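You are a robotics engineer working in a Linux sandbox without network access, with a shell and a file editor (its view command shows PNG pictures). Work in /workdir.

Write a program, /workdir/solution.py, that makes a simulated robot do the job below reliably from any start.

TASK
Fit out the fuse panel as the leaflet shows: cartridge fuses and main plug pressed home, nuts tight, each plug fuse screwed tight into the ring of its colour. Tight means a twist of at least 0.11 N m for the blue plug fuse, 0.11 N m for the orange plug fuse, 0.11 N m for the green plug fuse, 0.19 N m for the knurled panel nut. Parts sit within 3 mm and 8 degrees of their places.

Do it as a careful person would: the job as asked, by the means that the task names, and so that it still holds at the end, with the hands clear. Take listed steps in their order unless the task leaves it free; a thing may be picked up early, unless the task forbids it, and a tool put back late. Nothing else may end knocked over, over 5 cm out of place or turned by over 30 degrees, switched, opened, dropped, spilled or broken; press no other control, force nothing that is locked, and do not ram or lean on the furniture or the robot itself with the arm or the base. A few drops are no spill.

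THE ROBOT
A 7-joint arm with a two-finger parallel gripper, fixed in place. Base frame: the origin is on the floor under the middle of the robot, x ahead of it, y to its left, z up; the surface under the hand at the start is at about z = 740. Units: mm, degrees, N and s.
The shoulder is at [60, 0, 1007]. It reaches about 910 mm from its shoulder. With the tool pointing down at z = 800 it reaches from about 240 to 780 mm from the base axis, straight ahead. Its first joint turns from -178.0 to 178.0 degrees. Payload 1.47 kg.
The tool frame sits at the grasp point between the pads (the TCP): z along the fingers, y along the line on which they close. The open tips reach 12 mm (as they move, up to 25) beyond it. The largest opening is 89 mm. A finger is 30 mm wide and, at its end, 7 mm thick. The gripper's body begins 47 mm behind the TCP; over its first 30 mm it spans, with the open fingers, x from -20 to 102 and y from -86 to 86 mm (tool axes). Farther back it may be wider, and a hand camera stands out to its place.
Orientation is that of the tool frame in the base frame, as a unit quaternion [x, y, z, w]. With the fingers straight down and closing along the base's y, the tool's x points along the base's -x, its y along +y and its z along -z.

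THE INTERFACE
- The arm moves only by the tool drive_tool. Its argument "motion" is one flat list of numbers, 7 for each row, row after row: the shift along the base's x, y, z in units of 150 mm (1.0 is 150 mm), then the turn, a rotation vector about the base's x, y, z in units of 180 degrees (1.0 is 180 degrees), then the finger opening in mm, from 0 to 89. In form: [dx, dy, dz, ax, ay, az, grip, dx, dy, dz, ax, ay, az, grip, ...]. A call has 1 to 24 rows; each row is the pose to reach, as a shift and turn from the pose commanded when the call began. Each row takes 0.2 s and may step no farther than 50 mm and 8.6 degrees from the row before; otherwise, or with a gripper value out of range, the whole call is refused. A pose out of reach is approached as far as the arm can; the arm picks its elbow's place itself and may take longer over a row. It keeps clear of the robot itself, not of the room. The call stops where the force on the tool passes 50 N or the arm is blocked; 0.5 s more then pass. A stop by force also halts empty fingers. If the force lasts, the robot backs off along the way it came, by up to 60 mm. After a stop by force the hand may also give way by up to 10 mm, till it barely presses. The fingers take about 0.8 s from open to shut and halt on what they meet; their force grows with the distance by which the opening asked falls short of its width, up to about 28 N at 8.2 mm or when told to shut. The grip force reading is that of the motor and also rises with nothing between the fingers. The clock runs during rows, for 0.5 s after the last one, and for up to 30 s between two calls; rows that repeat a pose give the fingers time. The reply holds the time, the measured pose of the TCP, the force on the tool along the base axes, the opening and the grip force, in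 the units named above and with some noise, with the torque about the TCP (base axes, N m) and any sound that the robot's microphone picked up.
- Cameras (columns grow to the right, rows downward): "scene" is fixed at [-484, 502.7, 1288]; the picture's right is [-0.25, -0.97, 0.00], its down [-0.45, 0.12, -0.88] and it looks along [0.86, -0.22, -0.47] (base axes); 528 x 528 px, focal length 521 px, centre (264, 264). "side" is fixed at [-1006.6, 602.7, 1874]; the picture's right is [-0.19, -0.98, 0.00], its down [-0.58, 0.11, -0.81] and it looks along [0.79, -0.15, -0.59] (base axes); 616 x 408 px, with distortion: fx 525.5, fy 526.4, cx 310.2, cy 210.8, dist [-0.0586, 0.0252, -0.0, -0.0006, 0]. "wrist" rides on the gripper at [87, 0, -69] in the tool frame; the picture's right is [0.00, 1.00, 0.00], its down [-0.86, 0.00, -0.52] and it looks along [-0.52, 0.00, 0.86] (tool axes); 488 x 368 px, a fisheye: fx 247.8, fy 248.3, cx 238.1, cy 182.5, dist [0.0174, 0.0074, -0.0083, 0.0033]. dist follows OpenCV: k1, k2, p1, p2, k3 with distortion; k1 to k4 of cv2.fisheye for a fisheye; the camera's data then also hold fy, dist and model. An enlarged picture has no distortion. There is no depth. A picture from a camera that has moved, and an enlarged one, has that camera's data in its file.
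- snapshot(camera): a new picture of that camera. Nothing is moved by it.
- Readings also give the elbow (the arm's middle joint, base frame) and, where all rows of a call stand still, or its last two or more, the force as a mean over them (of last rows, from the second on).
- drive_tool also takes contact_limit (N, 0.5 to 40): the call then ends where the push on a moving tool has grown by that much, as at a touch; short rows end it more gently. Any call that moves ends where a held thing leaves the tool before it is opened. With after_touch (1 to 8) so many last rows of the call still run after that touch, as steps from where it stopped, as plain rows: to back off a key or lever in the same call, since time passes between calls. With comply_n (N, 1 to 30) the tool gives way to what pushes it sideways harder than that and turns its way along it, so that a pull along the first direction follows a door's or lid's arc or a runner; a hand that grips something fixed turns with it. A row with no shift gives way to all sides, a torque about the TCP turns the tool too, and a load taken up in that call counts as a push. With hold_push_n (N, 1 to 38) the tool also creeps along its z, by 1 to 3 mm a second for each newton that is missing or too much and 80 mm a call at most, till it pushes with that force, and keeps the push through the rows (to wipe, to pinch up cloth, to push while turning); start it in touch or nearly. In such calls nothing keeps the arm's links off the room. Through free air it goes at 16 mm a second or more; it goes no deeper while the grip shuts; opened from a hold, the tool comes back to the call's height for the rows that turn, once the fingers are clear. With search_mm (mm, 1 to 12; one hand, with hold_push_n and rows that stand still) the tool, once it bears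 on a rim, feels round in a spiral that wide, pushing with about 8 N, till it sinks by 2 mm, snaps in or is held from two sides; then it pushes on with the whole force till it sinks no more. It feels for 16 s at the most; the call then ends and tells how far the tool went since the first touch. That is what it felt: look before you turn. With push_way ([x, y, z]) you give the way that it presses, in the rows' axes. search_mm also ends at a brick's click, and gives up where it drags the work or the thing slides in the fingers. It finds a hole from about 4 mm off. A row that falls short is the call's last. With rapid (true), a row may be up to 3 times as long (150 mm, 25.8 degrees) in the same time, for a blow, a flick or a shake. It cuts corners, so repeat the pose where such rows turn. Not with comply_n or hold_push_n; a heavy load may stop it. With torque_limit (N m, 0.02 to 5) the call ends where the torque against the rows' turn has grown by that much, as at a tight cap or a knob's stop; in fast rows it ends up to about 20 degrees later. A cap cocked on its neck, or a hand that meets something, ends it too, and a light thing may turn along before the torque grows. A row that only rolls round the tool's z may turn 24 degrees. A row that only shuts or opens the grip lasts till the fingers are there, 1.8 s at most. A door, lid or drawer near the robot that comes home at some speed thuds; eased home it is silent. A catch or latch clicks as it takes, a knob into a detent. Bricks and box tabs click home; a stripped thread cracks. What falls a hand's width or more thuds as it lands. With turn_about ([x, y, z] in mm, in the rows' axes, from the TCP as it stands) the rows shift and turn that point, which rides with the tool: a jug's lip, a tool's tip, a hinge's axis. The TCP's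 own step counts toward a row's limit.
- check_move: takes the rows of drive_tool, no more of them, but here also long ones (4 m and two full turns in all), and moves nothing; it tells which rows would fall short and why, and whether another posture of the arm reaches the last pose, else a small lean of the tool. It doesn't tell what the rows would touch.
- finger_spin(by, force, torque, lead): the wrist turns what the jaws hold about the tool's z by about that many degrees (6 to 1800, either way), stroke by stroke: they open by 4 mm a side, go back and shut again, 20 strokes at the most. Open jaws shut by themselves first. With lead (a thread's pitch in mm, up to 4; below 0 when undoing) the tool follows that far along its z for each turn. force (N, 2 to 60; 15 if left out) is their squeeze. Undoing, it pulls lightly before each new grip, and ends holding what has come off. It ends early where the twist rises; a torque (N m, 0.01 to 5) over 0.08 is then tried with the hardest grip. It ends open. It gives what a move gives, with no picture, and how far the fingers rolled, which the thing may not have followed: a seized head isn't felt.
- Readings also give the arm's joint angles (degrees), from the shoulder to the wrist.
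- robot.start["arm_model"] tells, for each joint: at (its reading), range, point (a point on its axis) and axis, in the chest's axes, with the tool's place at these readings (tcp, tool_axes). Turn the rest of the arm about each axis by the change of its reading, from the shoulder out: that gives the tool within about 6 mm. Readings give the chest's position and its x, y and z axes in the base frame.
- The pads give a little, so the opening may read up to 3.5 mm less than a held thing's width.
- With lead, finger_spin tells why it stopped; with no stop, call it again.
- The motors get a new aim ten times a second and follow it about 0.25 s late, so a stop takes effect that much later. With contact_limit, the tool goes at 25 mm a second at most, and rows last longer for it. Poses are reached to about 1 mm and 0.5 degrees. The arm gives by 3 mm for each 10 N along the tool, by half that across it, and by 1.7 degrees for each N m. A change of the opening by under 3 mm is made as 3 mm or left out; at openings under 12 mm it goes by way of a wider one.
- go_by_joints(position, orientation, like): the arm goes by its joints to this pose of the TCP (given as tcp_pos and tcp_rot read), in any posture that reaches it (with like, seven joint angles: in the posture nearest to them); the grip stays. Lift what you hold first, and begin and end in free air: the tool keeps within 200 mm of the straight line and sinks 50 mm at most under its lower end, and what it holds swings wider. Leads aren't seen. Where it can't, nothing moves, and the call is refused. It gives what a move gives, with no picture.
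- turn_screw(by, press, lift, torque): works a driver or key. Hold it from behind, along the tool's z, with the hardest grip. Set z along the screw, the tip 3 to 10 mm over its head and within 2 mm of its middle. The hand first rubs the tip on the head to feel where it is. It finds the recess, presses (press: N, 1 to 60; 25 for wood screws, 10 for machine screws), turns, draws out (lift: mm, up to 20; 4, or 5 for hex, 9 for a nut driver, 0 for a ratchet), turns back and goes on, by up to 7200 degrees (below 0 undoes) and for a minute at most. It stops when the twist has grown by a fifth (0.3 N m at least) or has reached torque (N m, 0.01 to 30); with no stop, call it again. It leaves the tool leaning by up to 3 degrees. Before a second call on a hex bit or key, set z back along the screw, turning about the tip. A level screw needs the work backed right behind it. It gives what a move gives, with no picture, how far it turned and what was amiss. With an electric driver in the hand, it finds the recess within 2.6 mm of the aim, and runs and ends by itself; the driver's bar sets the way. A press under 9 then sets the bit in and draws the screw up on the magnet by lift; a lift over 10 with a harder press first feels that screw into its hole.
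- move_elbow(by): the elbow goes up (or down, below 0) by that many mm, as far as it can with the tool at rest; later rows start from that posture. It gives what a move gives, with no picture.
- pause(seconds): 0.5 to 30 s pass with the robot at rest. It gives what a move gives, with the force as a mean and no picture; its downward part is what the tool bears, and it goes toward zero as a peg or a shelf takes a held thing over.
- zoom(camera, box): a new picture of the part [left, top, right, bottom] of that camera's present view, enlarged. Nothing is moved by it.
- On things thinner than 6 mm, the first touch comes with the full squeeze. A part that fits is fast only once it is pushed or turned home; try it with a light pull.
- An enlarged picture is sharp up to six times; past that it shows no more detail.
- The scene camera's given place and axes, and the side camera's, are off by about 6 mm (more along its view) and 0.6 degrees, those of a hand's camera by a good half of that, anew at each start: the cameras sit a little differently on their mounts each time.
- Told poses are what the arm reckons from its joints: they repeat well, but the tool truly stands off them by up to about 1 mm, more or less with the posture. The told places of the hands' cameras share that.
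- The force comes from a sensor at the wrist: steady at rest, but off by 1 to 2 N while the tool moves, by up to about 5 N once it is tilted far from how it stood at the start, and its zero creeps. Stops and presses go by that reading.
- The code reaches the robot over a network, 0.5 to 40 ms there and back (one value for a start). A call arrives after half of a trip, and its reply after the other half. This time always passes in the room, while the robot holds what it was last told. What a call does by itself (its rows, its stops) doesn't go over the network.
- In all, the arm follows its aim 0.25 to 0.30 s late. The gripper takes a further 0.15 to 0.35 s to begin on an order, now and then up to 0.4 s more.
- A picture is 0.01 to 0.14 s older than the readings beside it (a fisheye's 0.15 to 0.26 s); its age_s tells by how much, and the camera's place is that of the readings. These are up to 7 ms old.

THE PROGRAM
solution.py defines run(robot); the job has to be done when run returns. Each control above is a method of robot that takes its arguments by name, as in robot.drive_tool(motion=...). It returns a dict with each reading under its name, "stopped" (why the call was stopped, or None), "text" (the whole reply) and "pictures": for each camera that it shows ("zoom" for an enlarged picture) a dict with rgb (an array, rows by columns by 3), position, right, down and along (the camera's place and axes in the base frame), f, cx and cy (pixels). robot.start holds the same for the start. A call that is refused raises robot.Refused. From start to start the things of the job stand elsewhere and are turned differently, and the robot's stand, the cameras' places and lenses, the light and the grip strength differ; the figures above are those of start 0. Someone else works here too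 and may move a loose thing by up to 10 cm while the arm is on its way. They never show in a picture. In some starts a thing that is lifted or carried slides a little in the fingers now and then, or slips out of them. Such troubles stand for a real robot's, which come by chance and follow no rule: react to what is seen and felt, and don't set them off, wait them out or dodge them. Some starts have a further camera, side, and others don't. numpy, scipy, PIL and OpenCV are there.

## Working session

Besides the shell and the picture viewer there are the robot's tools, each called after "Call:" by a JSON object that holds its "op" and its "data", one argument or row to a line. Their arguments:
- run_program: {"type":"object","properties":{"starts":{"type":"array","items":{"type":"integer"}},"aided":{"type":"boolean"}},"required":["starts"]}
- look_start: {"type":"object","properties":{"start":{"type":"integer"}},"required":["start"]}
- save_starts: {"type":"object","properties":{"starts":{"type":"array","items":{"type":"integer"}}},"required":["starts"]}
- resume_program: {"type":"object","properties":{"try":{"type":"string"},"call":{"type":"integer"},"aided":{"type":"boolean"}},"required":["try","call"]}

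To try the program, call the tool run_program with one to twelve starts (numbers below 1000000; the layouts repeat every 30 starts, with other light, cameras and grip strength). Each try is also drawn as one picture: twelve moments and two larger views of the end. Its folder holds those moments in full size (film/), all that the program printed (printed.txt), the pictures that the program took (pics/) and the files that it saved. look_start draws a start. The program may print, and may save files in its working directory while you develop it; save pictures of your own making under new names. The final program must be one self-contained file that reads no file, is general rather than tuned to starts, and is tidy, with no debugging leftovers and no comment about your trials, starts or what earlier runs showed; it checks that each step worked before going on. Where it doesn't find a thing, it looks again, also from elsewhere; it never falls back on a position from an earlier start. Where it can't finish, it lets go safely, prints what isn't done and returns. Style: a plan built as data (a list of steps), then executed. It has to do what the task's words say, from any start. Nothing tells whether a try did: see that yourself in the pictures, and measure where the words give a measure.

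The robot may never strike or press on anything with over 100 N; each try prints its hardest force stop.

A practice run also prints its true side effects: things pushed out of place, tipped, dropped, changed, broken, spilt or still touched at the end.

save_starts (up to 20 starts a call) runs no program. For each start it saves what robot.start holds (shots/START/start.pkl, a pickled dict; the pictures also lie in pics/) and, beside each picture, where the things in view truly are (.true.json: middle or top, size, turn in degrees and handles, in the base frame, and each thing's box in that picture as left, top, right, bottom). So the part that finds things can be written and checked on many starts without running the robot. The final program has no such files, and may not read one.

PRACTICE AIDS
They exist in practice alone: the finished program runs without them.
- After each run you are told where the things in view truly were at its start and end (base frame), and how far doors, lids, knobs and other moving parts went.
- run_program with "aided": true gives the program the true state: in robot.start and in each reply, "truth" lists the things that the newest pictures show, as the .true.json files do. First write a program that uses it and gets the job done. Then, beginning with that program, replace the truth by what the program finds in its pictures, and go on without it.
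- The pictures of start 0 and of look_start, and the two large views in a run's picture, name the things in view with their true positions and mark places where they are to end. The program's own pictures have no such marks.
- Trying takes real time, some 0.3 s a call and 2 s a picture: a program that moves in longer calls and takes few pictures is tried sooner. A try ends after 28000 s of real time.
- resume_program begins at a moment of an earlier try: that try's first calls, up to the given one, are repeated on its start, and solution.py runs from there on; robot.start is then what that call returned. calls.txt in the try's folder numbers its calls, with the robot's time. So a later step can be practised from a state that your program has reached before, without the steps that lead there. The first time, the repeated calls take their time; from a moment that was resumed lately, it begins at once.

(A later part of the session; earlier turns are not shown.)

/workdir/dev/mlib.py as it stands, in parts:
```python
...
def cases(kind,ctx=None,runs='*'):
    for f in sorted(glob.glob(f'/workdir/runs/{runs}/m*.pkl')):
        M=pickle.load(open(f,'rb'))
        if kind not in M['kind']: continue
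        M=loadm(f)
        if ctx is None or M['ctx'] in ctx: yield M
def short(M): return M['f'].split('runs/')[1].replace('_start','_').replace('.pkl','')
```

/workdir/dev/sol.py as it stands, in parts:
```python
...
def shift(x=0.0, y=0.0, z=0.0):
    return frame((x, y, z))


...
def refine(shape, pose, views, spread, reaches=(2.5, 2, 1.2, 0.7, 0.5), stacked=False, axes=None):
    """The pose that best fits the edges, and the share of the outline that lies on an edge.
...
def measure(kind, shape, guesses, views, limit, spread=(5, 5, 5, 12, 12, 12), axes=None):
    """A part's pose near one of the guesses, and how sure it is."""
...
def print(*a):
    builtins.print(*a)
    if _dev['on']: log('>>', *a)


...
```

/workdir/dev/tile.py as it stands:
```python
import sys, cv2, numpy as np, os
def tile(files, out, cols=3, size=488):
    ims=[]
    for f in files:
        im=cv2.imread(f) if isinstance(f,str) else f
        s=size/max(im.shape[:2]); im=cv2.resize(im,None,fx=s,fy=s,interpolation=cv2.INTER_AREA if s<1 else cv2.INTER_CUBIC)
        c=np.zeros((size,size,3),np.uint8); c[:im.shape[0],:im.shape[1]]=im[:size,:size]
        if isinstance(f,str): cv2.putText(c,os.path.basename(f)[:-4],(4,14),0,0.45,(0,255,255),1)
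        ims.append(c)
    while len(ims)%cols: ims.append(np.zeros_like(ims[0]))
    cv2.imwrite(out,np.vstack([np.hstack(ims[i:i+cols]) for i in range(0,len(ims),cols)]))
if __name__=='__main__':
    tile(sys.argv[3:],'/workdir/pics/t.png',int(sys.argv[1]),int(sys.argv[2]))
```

```bash
cd /workdir; cat src/c_vision.py
```

```text
# ---------------------------------------------------------------- vision
# A look rates each pixel from 0 to 1 by its log colour, taken relative to the bench's wood:
# u is red over green, v is blue over green, l is brightness.

def plainness(u, v):
    return ramp(v - u, 0.2, 0.36) * ramp(v - u, 0.95, 0.75) * ramp(u + v, -0.45, -0.25)


LOOKS = {
    'blue': lambda u, v, l: ramp(v - u, 0.8, 1.05),
    'green': lambda u, v, l: ramp(-u - v / 2, 0.4, 0.6) * ramp(v, 0.3, 0.1),
    'orange': lambda u, v, l: ramp(u, 0.15, 0.27) * ramp(v, -0.2, -0.35),
    'red': lambda u, v, l: ramp(u, 0.22, 0.4) * ramp(v, -0.22, -0.08),
    'copper': lambda u, v, l: ramp(u, 0.12, 0.25) * ramp(v, 0.05, -0.08),
    'brass': lambda u, v, l: ramp(v + 1.3 * u, -0.18, -0.35) * ramp(np.abs(u), 0.33, 0.2),
    'grey': lambda u, v, l: plainness(u, v),
    'steel': lambda u, v, l: plainness(u, v) * ramp(l, -0.55, -0.15),
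    'polish': lambda u, v, l: plainness(u, v) * ramp(l, -0.35, 0.15),
    'black': lambda u, v, l: ramp(v - u - l / 4, 0.2, 0.36) * ramp(l, -0.05, -0.4),
    'label': lambda u, v, l: ramp(v - u, 0.1, 0.25) * ramp(v - u, 0.95, 0.75) * ramp(u, -0.6, -0.45),
    'light': lambda u, v, l: ramp(v - u, 0.1, 0.25) * ramp(l, 0.1, 0.45),
    'dark': lambda u, v, l: ramp(l, 0.1, -0.35),
    'wood': lambda u, v, l: ramp(np.abs(v - u + 0.05), 0.4, 0.25) * ramp(np.abs(v + 1.3 * u), 0.3, 0.2),
    'pine': lambda u, v, l: ramp(v - u, 0.25, 0.1) * ramp(l, -0.25, 0.15),
    'navy': lambda u, v, l: ramp(v - u, 0.6, 0.85),
    'foreign': lambda *colour: 1 - np.maximum(LOOKS['wood'](*colour), LOOKS['pine'](*colour)),
    'ruddy': lambda u, v, l: ramp(u, 0.12, 0.25) * ramp(v + u, -0.1, 0.05),
    'shine': lambda u, v, l: plainness(u, v) * ramp(l - v + u, -0.8, 0.8),
    'pale': lambda u, v, l: ramp(l + v - u, -1, 2),
    'ring': lambda *colour: np.max([LOOKS[name](*colour) for name in COLOURS], axis=0),
}
COLOURS = ('blue', 'orange', 'green')
SHADES = {'light': 1, 'dark': -1}
FAINT = {'steel': 0.6, 'polish': 1.0, 'pine': 0.5, 'black': 0.3}


def log_colour(rgb):
    return np.log(np.asarray(rgb, np.float32) + 6)


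class Eye:
    """What is known of one camera: the error of its told place and how wood looks to it."""

    def __init__(self, picture):
        self.fix = np.eye(4)
        self.learn_wood(picture['rgb'].reshape(-1, 3))

    def learn_wood(self, pixels):
        colour = log_colour(pixels)
        self.wood = log_colour((100, 72, 46))
        for radius in (0.2, 0.15, 0.12):
            off = colour - self.wood
            woody = (np.hypot(off[:, 0] - off[:, 1], off[:, 2] - off[:, 1]) < radius) & (np.abs(off[:, 1]) < 0.6)
            if woody.any():
                self.wood = np.median(colour[woody], axis=0)


class View:
    """One picture; `cover` holds the solids that hide parts of it."""

    def __init__(self, picture, eye, cover=()):
        self.picture, self.eye, self.cover = picture, eye, list(cover)
        self.size = picture['rgb'].shape[:2]
        self.focal = np.array([picture['f'], picture.get('fy', picture['f'])])
        self.centre = np.array([picture['cx'], picture['cy']]) - 0.5
        self.fisheye = picture.get('model') == 'fisheye'
        axes = np.array([picture['right'], picture['down'], picture['along']]).T
        self.told = frame(picture['position'], Rotation.from_matrix(axes).as_matrix())
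        self.smooth = cv2.GaussianBlur(picture['rgb'].astype(np.float32), (0, 0), 0.8)
        self.maps = {}

    @property
    def pose(self):
        return self.told @ self.eye.fix

    def project(self, points, told=False):
        local = carry(inverse(self.told if told else self.pose), points)
        flat, depth = local[..., :2], local[..., 2:]
        if not self.fisheye:
            return flat / np.maximum(depth, 1.0) * self.focal + self.centre
        off = np.arctan2(np.linalg.norm(flat, axis=-1, keepdims=True), depth)
        bent = off * np.polyval([*self.picture['dist'][::-1], 1], np.minimum(off, 1.3) ** 2)
        return unit(flat) * bent * self.focal + self.centre

    def ray(self, pixel):
        return unit(self.pose[:3, :3] @ np.r_[(pixel - self.centre) / self.focal, 1])

    def pixels_per_mm(self, point):
        return self.focal[0] / np.linalg.norm(point - self.pose[:3, 3])

    def look(self, name):
        if name not in self.maps:
            colour = log_colour(self.smooth) - self.eye.wood
            red, green, blue = np.moveaxis(colour, 2, 0)
            self.maps[name] = LOOKS[name](red - green, blue - green, colour.mean(2)).astype(np.float32)
        return self.maps[name]

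    def seen(self):
        """1 where the picture shows the room, 0 where it is hidden or blank."""
        hidden = (paint([self.project(solid) for solid in self.cover], self.size) > 0).astype(np.uint8)
        if self.fisheye:
            rows, columns = np.indices(self.size)
            hidden[np.hypot(columns - self.centre[0], rows - self.centre[1]) > 1.02 * self.focal[0]] = 1
        return 1 - cv2.dilate(hidden, np.ones((7, 7), np.uint8)).astype(np.float32)


class Chart:
    """Several views laid out on one level plane, as if seen from straight above."""

    def __init__(self, views, plane, half, step):
        self.views, self.plane, self.step = views, plane, step
        xs, ys = np.meshgrid(*[np.arange(-h, h + step / 2, step) for h in half])
        self.points = carry(plane, np.dstack([xs, ys, 0 * xs]))
        self.sources = [view.project(self.points).astype(np.float32) for view in views]
        self.weights = [self.lay(view.seen(), source) * unit(view.pose[:3, 3] - self.points)[..., 2] ** 2
                        for view, source in zip(views, self.sources)]
        self.seen, self.maps = (sum(self.weights) > 0.02).astype(np.float32), {}

    @staticmethod
    def lay(image, source):
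        return cv2.remap(image, source, None, cv2.INTER_LINEAR)

    def look(self, name):
        if name not in self.maps:
            total = sum(self.lay(view.look(name), source) * weight
                        for view, source, weight in zip(self.views, self.sources, self.weights))
            self.maps[name] = (total / (sum(self.weights) + 1e-6)).astype(np.float32)
        return self.maps[name]

    def mean(self, name, zone, least=0.7):
        """The mean of a look over the seen part of a zone, with the zone's middle at each point."""
        total, area = (correlate(image, zone) for image in (self.look(name) * self.seen, self.seen))
        return total / np.maximum(area, least * zone.sum())

    def scores(self, shape, heading):
        """From 0 to 1 at each point: how well each of the shape's looks stands out where it should."""
        outlines = [carry(spin(z=heading), points)[:, :2] / self.step for _, points in shape]
        reach = int(np.abs(np.vstack(outlines)).max() + 2)
        labels = paint([outline + reach for outline in outlines], (2 * reach + 1,) * 2)
        contrasts = []
        for name in {look for look, _ in shape if look}:
            own = pieces_of(shape, name)[labels]
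            contrasts.append(self.mean(name, own) - self.mean(name, (labels > 0) & ~own))
        return np.exp(np.mean(np.log(np.clip(contrasts, 0.02, 1)), axis=0))

    def blobs(self, marks):
        """Where round patches, each of a look and radius, stand out on all sides: (contrast, point)."""
        contrasts = []
        for name, radius in marks:
            outer = int((1.4 * radius + 10) / self.step)
            xs, ys = np.meshgrid(*[np.arange(-outer, outer + 1) * self.step] * 2)
            distance = np.hypot(xs, ys)
            ring = (distance > 1.4 * radius + 2) & (distance <= outer * self.step)
            around = np.max([self.mean(name, ring & (side >= 0), 0.05) for side in (xs, -xs, ys, -ys)], axis=0)
            contrasts.append(self.mean(name, distance <= radius) - around)
        contrast = np.exp(np.mean(np.log(np.clip(contrasts, 0.005, 1)), axis=0))
        peaks = (contrast == cv2.dilate(contrast, np.ones((int(44 / self.step),) * 2, np.uint8))) & (contrast > 0.07)
        return list(zip(contrast[peaks], self.points[peaks]))


def best_match(charts, shape, headings):
    """The best score of a shape in charts of one plane, and its pose there."""
    found = []
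    for heading in headings:
        score = np.mean([chart.scores(shape, heading) for chart in charts], axis=0)
        at = np.unravel_index(np.argmax(score), score.shape)
        found.append((score[at], frame(charts[0].points[at], charts[0].plane[:3, :3]) @ spin(z=heading)))
    return max(found, key=lambda entry: entry[0])


def pieces_of(shape, name):
    return np.array([False] + [look == name for look, _ in shape])


def paint(outlines, size):
    """A picture of piece numbers, from 1 on, with later pieces over earlier ones."""
    labels = np.zeros(size, np.uint8)
    for number, outline in enumerate(outlines, 1):
        hull = cv2.convexHull(np.round(np.clip(outline, -2e4, 2e4) * 16).astype(np.int32))
        cv2.fillConvexPoly(labels, hull, number, shift=4)
    return labels


def stencils(shape, labels, border):
    """For each look, +1 where the shape shows it and less than 0 in a border round the shape."""
    square = np.ones((2 * border + 1,) * 2, np.uint8)
    around = (cv2.dilate(labels, square) > 0) & (labels == 0)
    rim = cv2.dilate(around.astype(np.uint8), np.ones((5, 5), np.uint8)) > 0
    for name in {look for look, _ in shape if look}:
        own = pieces_of(shape, name)[labels]
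        beside = cv2.dilate((own & rim).astype(np.uint8), square) > 0
        yield name, own.astype(np.float32) - 0.5 * (around & beside).astype(np.float32)


def ordered(shape, pose, view, stacked):
    """The pieces of a stack along its own z, far ones first."""
    if not stacked:
        return shape
    level = carry(inverse(pose), view.pose[:3, 3])[2]
    return sorted(shape, key=lambda piece: -abs(level - piece[1][:, 2].mean()) - (piece[0] != 'dark') * 3)


def sample(image, pixels):
    return map_coordinates(image, [pixels[..., 1], pixels[..., 0]], order=1)


def outline_points(view, shape, pose):
    """Points along the visible outline of each piece, with their outward normals in the picture."""
    outlines = [view.project(carry(pose, points)) for _, points in shape]
    labels, seen = paint(outlines, view.size), view.seen()
    for number, ((look, points), outline) in enumerate(zip(shape, outlines), 1):
        if look is None:
            continue
        hull = cv2.convexHull(outline.astype(np.float32), returnPoints=False)[:, 0]
        loop = np.r_[hull, hull[0]]
        run = np.r_[0, np.cumsum(np.linalg.norm(np.diff(outline[loop], axis=0), axis=1))]
        steps = np.linspace(0, run[-1], int(np.clip(run[-1] / 4, 12, 150)), endpoint=False)
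        model, ahead = (np.stack([np.interp(steps + d, run, points[loop, k]) for k in range(3)], 1)
                        for d in (0.1, 0.2))
        pixels = view.project(carry(pose, model))
        normals = unit(view.project(carry(pose, ahead)) - pixels)[:, ::-1] * (1, -1)
        inside = np.all((pixels > 5) & (pixels < np.array(view.size[::-1]) - 6), axis=1)
        model, pixels, normals = model[inside], pixels[inside], normals[inside]
        inner, outer = (labels[tuple(np.round(pixels + d * normals).astype(int).T[::-1])] for d in (-1.5, 2.5))
        alike = pieces_of(shape, look) & (look not in SHADES)
        keep = (inner == number) & (outer < number) & ~alike[outer] & (sample(seen, pixels) > 0.99)
        if keep.any():
            yield look, model[keep], pixels[keep], normals[keep]


def edge_marks(view, shape, pose, reach):
    """Pairs the shape's outline with the picture's edges that lie within `reach` mm of it."""
    span = max(1.5, reach * view.pixels_per_mm(pose[:3, 3]))
    offsets = np.arange(-np.ceil(span) - 3, np.ceil(span) + 3.1, 0.5)
    rows = [np.zeros((0, 8))]
    for look, model, pixels, normals in outline_points(view, shape, pose):
        line = pixels[:, None] + normals[:, None] * offsets[:, None]
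        colour = np.sqrt(np.stack([sample(view.smooth[..., k], line) for k in range(3)], -1) + 6)
        drop = (colour[:, 4:-6] - colour[:, 6:-4])
        if look in SHADES:
            strength = SHADES[look] * drop.sum(2) / np.sqrt(3)
        else:
            member = sample(view.look(look), line)
            gate = np.maximum(ramp(member[:, :-10] - member[:, 10:], 0.1, 0.5), FAINT.get(look, 0))
            strength = np.linalg.norm(drop, axis=2) * gate
        peak = np.argmax(strength[:, 1:-1], axis=1) + 1
        before, top, after = (strength[np.arange(len(peak)), peak + k] for k in (-1, 0, 1))
        offset = offsets[5 + peak] + 0.25 * (before - after) / np.minimum(before - 2 * top + after, -1e-6)
        weight = ramp(top, 0.12, 0.4) * (top >= np.maximum(before, after))
        offset = np.where(weight > 0, offset, 0)
        rows.append(np.c_[model, pixels + normals * offset[:, None], normals, weight])
    return np.vstack(rows)


def misses(view, pose, marks):
    return np.sum((view.project(carry(pose, marks[:, :3])) - marks[:, 3:5]) * marks[:, 5:7], axis=1)


def adjust(shape, place, views, spread, reaches, stacked=False):
    """Finds the values x, each within about its spread, for which place(x) fits the views' edges."""
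    x, spread = np.zeros(len(spread)), np.array(spread, float)
    for reach in reaches:
        pose = place(x)
        marks = [edge_marks(view, ordered(shape, pose, view, stacked), pose, reach) for view in views]
        trust = np.concatenate([m[:, 7] for m in marks])
        slack = np.concatenate([np.full(len(m), max(0.5, reach * view.pixels_per_mm(pose[:3, 3]) / 3))
                                for view, m in zip(views, marks)])

        def errors(values):
            trial = place(values)
            return np.concatenate([misses(view, trial, m) for view, m in zip(views, marks)]) / slack

        slope = np.stack([errors(x + 0.01 * step) for step in np.eye(len(x))], 1)
        error = errors(x)
        slope = (slope - error[:, None]) / 0.01
        change = np.zeros(len(x))
        for _ in range(4):
            weight = trust / (1 + (error + slope @ change) ** 2) / 4
            normal = slope.T @ (slope * weight[:, None]) + np.diag(spread ** -2)
            change = -np.linalg.solve(normal, slope.T @ (weight * error) + x / spread ** 2)
        x = x + change
    hits = (trust > 0.2) & (np.abs(error + slope @ change) < 2)
    return place(x), hits.mean() if len(hits) >= 20 else 0.0


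def refine(shape, pose, views, spread, reaches=(2.5, 2, 1.2, 0.7, 0.5), stacked=False, axes=None):
    """The pose that best fits the edges, and the share of the outline that lies on an edge.

    The spread is that of a shift and a turn in `axes` (the base's if left out). In a single view a small
    part may also seem 2 % larger or smaller than it is, so that its size says little of its distance.
    """
    pivot = frame(pose[:3, 3], None if axes is None else axes[:3, :3])

    def place(x):
        return pivot @ nudge(x[:6]) @ inverse(pivot) @ pose @ frame(axes=np.eye(3) * (1 + x[6] / 100))

    found, fit = adjust(shape, place, views, (*spread, 2 if stacked and len(views) == 1 else 0.001), reaches, stacked)
    return frame(found[:3, 3], unit(found[:3, :3])), fit


def calibrate(eye, shape, pose, views):
    """Corrects the hand camera's told place so that a known shape fits all views at once."""
    def place(x):
        eye.fix = nudge(x[6:])
        return pose @ nudge(x[:6])

    spread = (15, 15, 0.15, 0.05, 0.05, 5, 5, 5, 6, 0.5, 0.5, 0.5)
    return adjust(shape, place, views, spread, (9, 7, 5, 3, 2, 1.2, 0.8, 0.8))


def grain(image, faint):
    """The direction of the edge at each pixel, as the cosine and sine of twice its angle; 0 where there is none."""
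    across, down = (np.atleast_3d(cv2.Sobel(image, cv2.CV_32F, *order)) / 8 for order in ((1, 0), (0, 1)))
    total = np.sum(across ** 2 + down ** 2, axis=2) + faint ** 2
    return np.sum(across ** 2 - down ** 2, axis=2) / total, np.sum(2 * across * down, axis=2) / total


def correlate(image, stencil):
    return cv2.filter2D(image, -1, stencil.astype(np.float32), borderType=cv2.BORDER_CONSTANT)


class Patch:
    """The part of an enlarged view around one point, scaled down for matching."""

    RESOLUTION, HALF = 1.3, 70

    def __init__(self, view, point):
        self.view, self.scale = view, self.RESOLUTION / view.pixels_per_mm(point)
        self.offset = self.HALF - view.project(point) * self.scale
        self.seen, self.maps = self.lay(view.seen()), {}
        inner = cv2.erode(self.seen, np.ones((3, 3)))
        self.grain = [part * inner for part in grain(self.lay(np.sqrt(view.smooth + 6)), 0.3)]

    def lay(self, image):
        soft = cv2.GaussianBlur(image, (0, 0), 0.4 / self.scale)
        return cv2.warpAffine(soft, np.c_[np.eye(2) * self.scale, self.offset], (2 * self.HALF + 1,) * 2)

    def look(self, name):
        if name not in self.maps:
            self.maps[name] = (2 * self.lay(self.view.look(name)) - 1) * self.seen
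        return self.maps[name]

    def match(self, shape, pose, limit):
        """The shape's best match within `limit` mm: its score, the share of its colours that agree, its ray."""
        shape = ordered(shape, pose, self.view, True)
        middle = self.view.project(pose[:3, 3])
        outlines = [(self.view.project(carry(pose, points)) - middle) * self.scale for _, points in shape]
        reach = int(np.abs(np.vstack(outlines)).max() + 4)
        labels = paint([outline + reach for outline in outlines], (2 * reach + 1,) * 2)
        colours = area = 0
        for name, stencil in stencils(shape, labels, 2):
            colours = colours + correlate(self.look(name), stencil)
            area = area + correlate(self.seen, np.abs(stencil))
        drawing = np.dstack([labels == number for number in range(len(shape) + 1)]).astype(np.float32)
        lines = grain(cv2.GaussianBlur(drawing, (0, 0), 0.7), 0.3)
        score = colours + 3 * sum(correlate(seen, drawn) for seen, drawn in zip(self.grain, lines))
        rows, columns = np.indices(score.shape)
        x, y = middle * self.scale + self.offset
        score[np.hypot(columns - x, rows - y) > max(0.75, limit * self.RESOLUTION)] = -1e9
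        at = np.unravel_index(np.argmax(score), score.shape)
        return score[at], colours[at] / max(area[at], 100), self.view.ray((at[::-1] - self.offset) / self.scale)


def meet(origins, rays, guess):
    """The point nearest to these rays; the guess settles what they leave open."""
    across = [np.eye(3) - np.outer(ray, ray) for ray in rays]
    return np.linalg.solve(sum(across) + 2e-3 * np.eye(3),
                           sum(a @ origin for a, origin in zip(across, origins)) + 2e-3 * guess)


def recognise(shape, guesses, views, limit, spread=(5, 5, 5, 12, 12, 12), axes=None):
    """The pose of a small part within `limit` mm of one of the guesses, and how well it matches, up to 1."""
    point = guesses[0][:3, 3]
    patches = [Patch(view, point) for view in views]
    origins = [view.pose[:3, 3] for view in views]
    rough = []
    for guess in guesses:
        scores, _, rays = zip(*[patch.match(shape, guess, limit) for patch in patches])
        rough.append((sum(scores), frame(meet(origins, rays, point), guess[:3, :3])))
    fine = []
    for pose in guesses[:1] + [pose for _, pose in sorted(rough, key=lambda entry: -entry[0])[:4]]:
        pose, fit = refine(shape, pose, views, spread, (3, 2.5, 2, 1.2, 0.7, 0.5), True, axes)
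        scores, shares, _ = zip(*[patch.match(shape, pose, 0.8) for patch in patches])
        colours = np.mean(shares) + 1.5 * max(0, fit - 0.5)  # a good outline makes up for colours lost in glare
        fine.append((max(sum(scores) + 300, 1) * fit ** 2, pose, fit * ramp(colours, -0.05, 0.2)))
    return max(fine, key=lambda entry: entry[0])[1:]
```

```bash
cd /workdir; python3 dev/tile.py 2 500 runs/034_start100/d020_183_fuse.jpg runs/034_start100/d027_230_fuse.jpg runs/034_start100/d041_322_fuse.jpg runs/034_start100/d019_176_fuse.jpg
```

```text
(no output)
```

View /workdir/pics/t.png

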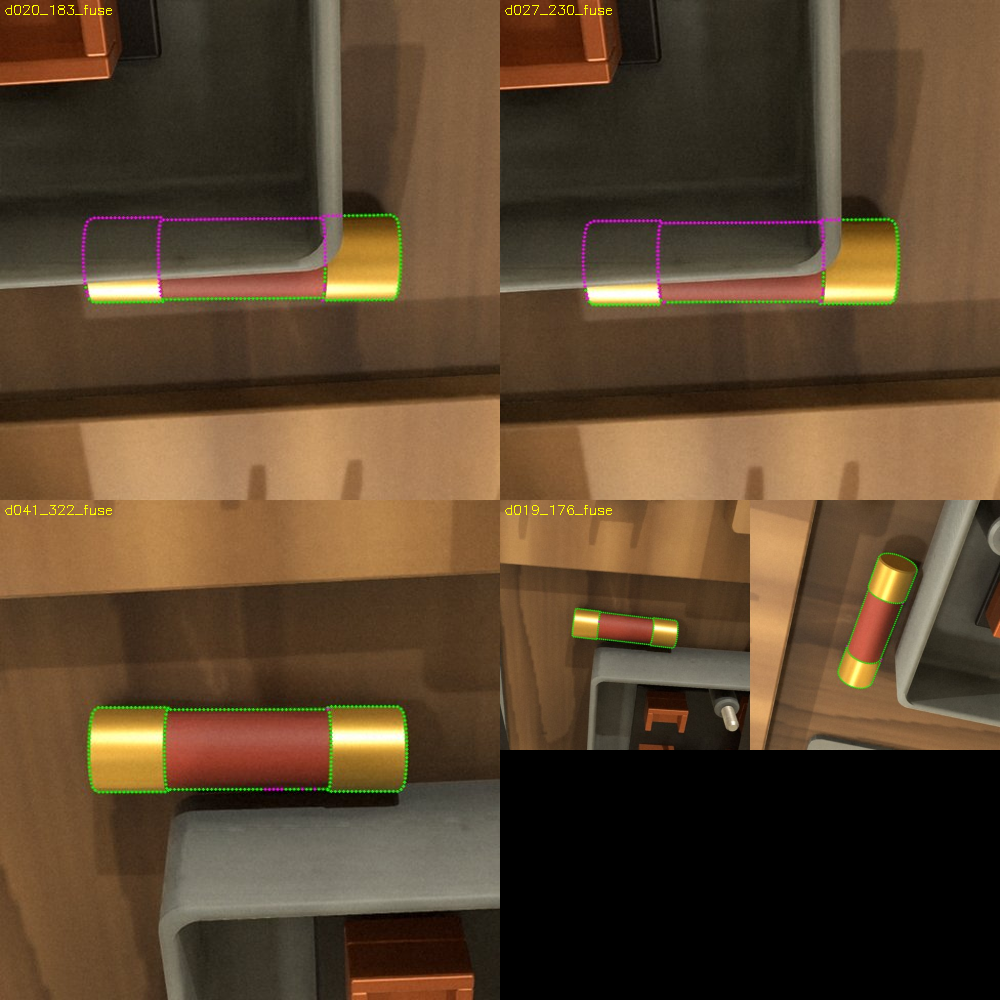

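```bash
cd /workdir; grep -B1 "has moved" runs/*/log.txt | grep hover | head -60; ls dev; ls runs/034_start100/*.pkl | head -3
```

```text
runs/014_start3/log.txt-522/685 hover 0.00 [1.28 0.08 0.  ]
runs/015_start19/log.txt-1163/1530 hover 0.00 [ 0.11 -0.37  0.  ]
runs/015_start19/log.txt-1207/1580 hover 0.00 [-0.21 -0.32  0.01]
runs/015_start19/log.txt-1252/1628 hover 0.00 [-0.18 -0.1   0.  ]
runs/015_start19/log.txt-1300/1680 hover 0.00 [0.08 0.2  0.  ]
runs/015_start19/log.txt-1345/1731 hover 0.00 [ 0.27 -0.3   0.  ]
runs/015_start19/log.txt-1392/1784 hover 0.00 [ 0.48 -0.26 -0.  ]
runs/015_start19/log.txt-1440/1838 hover 0.00 [ 0.07 -0.01  0.  ]
runs/024_start35/log.txt-249/276 hover 0.00 [-5.51 -5.03  3.96]
runs/028_start31/log.txt-748/1280 hover 0.00 [0. 0. 0.]
runs/028_start76/log.txt-190/308 hover 0.07 [-4.5  -3.47  0.05]
runs/034_start100/log.txt-183/263 hover 0.00 [ 0.25 -0.07 -0.  ]
runs/034_start100/log.txt-230/325 hover 0.00 [ 0.23  0.22 -0.  ]
runs/034_start100/log.txt-278/384 hover 0.00 [ 0.14 -0.1  -0.  ]
runs/034_start104/log.txt-181/282 hover 0.10 [-2.38 -2.9   0.01]
runs/034_start107/log.txt-928/1623 hover 0.34 [-1.38 -0.11 -0.04]
allmock.sh
build.py
c1.py
cal.pkl
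data.py
dims.py
dr.sh
drops.json
drops.py
e1.py
e2.py
e3.py
e4.py
e5.py
e6.py
e7.py
ed.py
g1.py
g2.py
g3.py
g4.py
h1.py
h10.py
h11.py
h12.py
h13.py
h14.py
h15.py
h2.py
h3.py
h4.py
h5.py
h6.py
h7.py
h8.py
h9.py
ih.py
k1.py
k10.py
k11.py
k2.py
k3.py
k4.py
k5.py
k6.py
k7.py
k8.py
k9.py
lagscan.py
lg.sh
mk.sh
mlib.py
mock.py
n1.py
n10.py
n11.py
n2.py
n3.py
n4.py
n5.py
n6.py
n7.py
n8.py
n9.py
p1.py
pm.py
pr.sh
quiet.py
rec.sh
rests.pkl
s1.py
s2.py
s3.py
s4.py
sol.py
stats.py
t1.py
t2.py
t3.py
t4.py
tile.py
tr.sh
v1.py
v2.py
v3.py
v4.py
vlib.py
x1.npy
x2.npy
x_probe.py
xlib.py
z1.py
runs/034_start100/k002_survey.pkl
runs/034_start100/k015_survey.pkl
runs/034_start100/k022_survey.pkl
```

```bash
cd /workdir; cat dev/mlib.py; ls runs/034_start100/m*.pkl | head -30; ls runs/*/m*.pkl | cut -d/ -f2 | uniq -c; cat dev/build.py
```

```text
from data import *
NAME={'nut':'knurled panel nut','cover':'panel cover'}
KINDS={k.name:k for k in S.KINDS+[S.PANEL_COVER]}
def loadm(f):
    M=pickle.load(open(f,'rb'))
    pics=[({**p,'rgb':cv2.imdecode(p['rgb'],1)},c) for p,c in M['views']]
    eye=S.Eye(pics[0][0]); eye.fix=M['fix']; eye.wood=M['wood']
    M['views']=[S.View(p,eye,c) for p,c in pics]; M['K']=KINDS[M['kind']]; M['f']=f
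    M['ctx']='hand' if M['axes'] is not None else 'hover' if M['spread'][2]==0.25 else 'inspect' if M['limit']==9 else 'examine'
    T=[t for t in M['truth'] if t['name']==NAME.get(M['kind'],M['kind'])]
    g=M['guesses'][0][:3,3]
    M['true']=min(T,key=lambda t:np.linalg.norm(g-t['centre'])) if T else None
    if M['true'] and np.linalg.norm(g-M['true']['centre'])>30: M['true']=None
    return M
def cases(kind,ctx=None,runs='*'):
    for f in sorted(glob.glob(f'/workdir/runs/{runs}/m*.pkl')):
        M=pickle.load(open(f,'rb'))
        if kind not in M['kind']: continue
        M=loadm(f)
        if ctx is None or M['ctx'] in ctx: yield M
def short(M): return M['f'].split('runs/')[1].replace('_start','_').replace('.pkl','')
runs/034_start100/m003.pkl
runs/034_start100/m004.pkl
runs/034_start100/m005.pkl
runs/034_start100/m006.pkl
runs/034_start100/m009.pkl
runs/034_start100/m010.pkl
runs/034_start100/m011.pkl
runs/034_start100/m012.pkl
runs/034_start100/m013.pkl
runs/034_start100/m017.pkl
runs/034_start100/m018.pkl
runs/034_start100/m019.pkl
runs/034_start100/m020.pkl
runs/034_start100/m024.pkl
runs/034_start100/m025.pkl
runs/034_start100/m026.pkl
runs/034_start100/m027.pkl
runs/034_start100/m031.pkl
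runs/034_start100/m032.pkl
runs/034_start100/m033.pkl
runs/034_start100/m034.pkl
runs/034_start100/m038.pkl
runs/034_start100/m039.pkl
runs/034_start100/m040.pkl
runs/034_start100/m041.pkl
runs/034_start100/m042.pkl
runs/034_start100/m043.pkl
runs/034_start100/m044.pkl
runs/034_start100/m045.pkl
runs/034_start100/m046.pkl
     60 013_start0
     34 013_start1
     49 013_start10
     66 013_start6
     74 013_start7
     69 013_start9
     54 014_start11
     53 014_start12
     51 014_start13
     57 014_start2
     58 014_start3
     56 014_start4
     50 014_start5
     49 014_start8
     29 015_start14
     12 015_start15
     83 015_start16
     65 015_start17
     12 015_start18
     90 015_start19
     12 018_start30
     28 018_start31
     22 018_start32
     15 018_start33
     39 018_start34
     14 018_start35
     22 018_start36
     16 018_start37
     15 018_start38
     33 018_start39
     15 019_start32
     22 019_start36
     18 019_start38
     57 020_start40
     59 020_start41
     50 020_start42
     50 020_start43
     49 020_start44
     61 020_start45
     52 020_start46
     53 020_start47
     51 020_start48
     59 020_start49
     19 022_start32
     15 022_start33
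     16 022_start34
     19 022_start35
     19 023_start32
     15 023_start33
     15 023_start34
     36 024_start32
     15 024_start33
     15 024_start34
     22 024_start35
    140 025_start34
     89 025_start35
    209 025_start36
    114 025_start37
     17 026_start60
     17 026_start61
     17 026_start62
     17 026_start63
     17 026_start64
     17 026_start65
     79 027_start66
     69 027_start67
     50 027_start68
     60 027_start69
     54 027_start70
     54 027_start71
     59 027_start72
     58 027_start73
     50 027_start74
     54 027_start75
     49 028_start30
     55 028_start31
     26 028_start32
     49 028_start33
     54 028_start34
     50 028_start35
     52 028_start76
     49 028_start77
     89 028_start78
     50 028_start79
     83 029_start32
     55 030_start32
     61 031_start36
     27 031_start37
     51 031_start38
     83 031_start39
     51 031_start60
     49 031_start61
     50 031_start62
     62 031_start63
     49 031_start64
     55 031_start65
     21 033_start37
     71 034_start100
     51 034_start101
     52 034_start102
     51 034_start103
     57 034_start104
     57 034_start105
     50 034_start106
     53 034_start107
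     87 034_start97
     68 034_start99
import sys,glob,re
final='--final' in sys.argv
out=''
for f in sorted(glob.glob('/workdir/src/*.py')):
    if final and f.endswith('_dev.py'): continue
    for l in open(f):
        if '#DEV' in l and final: continue
        out+=l
open('/workdir/solution.py','w').write(out); open('/workdir/dev/sol.py','w').write(out)
```

```bash
cd /workdir/dev; cat > hv.py <<'E'
from mlib import *
import sys
rng=np.random.default_rng(0)
def outline(M,g):
    K=M['K']
    p,fit=S.refine(K.shape,g,M['views'],(1,1,0.25,1,1,1),(1.2,0.7,0.5),K is not S.PANEL_COVER)
    return p,fit
fake=[]
for runs in ('014_start3','015_start19','024_start35','028_start31','028_start76','034_*'):
  for M in cases('',('hover',),runs):
    K=M['K']; g=M['guesses'][0]
    again,q=S.measure(K,K.shape,[g],M['views'],10,M['spread'])
    p,fit=outline(M,g)
    if q<0.7: print(short(M),K.name,'q %.2f'%q,'outline %.2f'%fit,(p[:3,3]-g[:3,3]).round(1),flush=True)
    a=rng.uniform(0,6.28); d=rng.uniform(6,25)
    g2=S.shift(d*np.cos(a),d*np.sin(a),0)@g
    fake.append((round(outline(M,g2)[1],2),K.name,round(d)))
print(sorted(fake)[::-1][:15])
E
timeout 560 python3 hv.py
```

```text
014_3/m040 nut q 0.00 outline 0.15 [ 0.2 -0.1  0. ]
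024_35/m026 cartridge fuse q 0.00 outline 0.40 [-0.2  0.1  0. ]
028_31/m059 green plug fuse q 0.00 outline 0.00 [0. 0. 0.]
028_76/m020 cover q 0.07 outline 0.05 [-0.2 -0.  -0. ]
034_100/m020 cartridge fuse q 0.00 outline 0.49 [ 0.3 -0.1 -0. ]
034_100/m027 cartridge fuse q 0.00 outline 0.50 [ 0.2  0.2 -0. ]
034_100/m034 cartridge fuse q 0.00 outline 0.48 [ 0.2 -0.1 -0. ]
034_104/m019 cover q 0.10 outline 0.07 [ 1.  -0.6 -0. ]
034_107/m066 main plug q 0.34 outline 0.89 [ 0.1  0.3 -0. ]
034_97/m033 nut q 0.66 outline 0.63 [ 0.   0.6 -0. ]
034_97/m042 nut q 0.55 outline 0.55 [-0.1 -0.3  0. ]
034_97/m052 nut q 0.51 outline 0.53 [ 0.1 -0.4  0. ]
034_97/m062 nut q 0.54 outline 0.55 [-0.3 -0.1  0. ]
[(np.float64(0.45), 'cartridge fuse', 6), (np.float64(0.42), 'cartridge fuse', 7), (np.float64(0.33), 'cartridge fuse', 8), (np.float64(0.24), 'cover', 11), (np.float64(0.22), 'main plug', 17), (np.float64(0.21), 'nut', 7), (np.float64(0.21), 'cover', 8), (np.float64(0.21), 'cartridge fuse', 12), (np.float64(0.2), 'cover', 20), (np.float64(0.19), 'cover', 19), (np.float64(0.18), 'nut', 13), (np.float64(0.18), 'cover', 20), (np.float64(0.17), 'nut', 17), (np.float64(0.17), 'cover', 16), (np.float64(0.16), 'cover', 14)]
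```

```bash
cd /workdir; python3 dev/tile.py 3 400 runs/034_start107/d066_* runs/034_start107/d065_* runs/024_start35/d026_* runs/028_start31/d059_* runs/014_start3/d040_* runs/034_start97/d052_*; grep -n -B6 -A3 "hover 0.34" runs/034_start107/log.txt | cut -c1-200
```

```text
194-916/1608   sits 0.51 -0.04 0.34
195-916/1608 >> done: plug fuse 4
196-916/1608 ===== main plug 0
197-920/1613 examine main plug 0.93 at [-189.9 -223.2   21.9] tilt 1.0
198-924/1618 examine main plug 0.91 at [-189.7 -223.3   21.7] tilt 0.3
199-924/1618 grip cost 7.47 onward 0.00 width 11.80 gap 16 pitch 0.00 posture [300.25  49.68   0.33   0.15]
200:928/1623 hover 0.34 [-1.38 -0.11 -0.04]
201-928/1623 >> main plug: the main plug has moved
202-928/1623 ===== main plug 1
203-946/1644 follow panel 0.87 [-0.18 -0.2   0.13 -0.01  0.11 -0.08]
```

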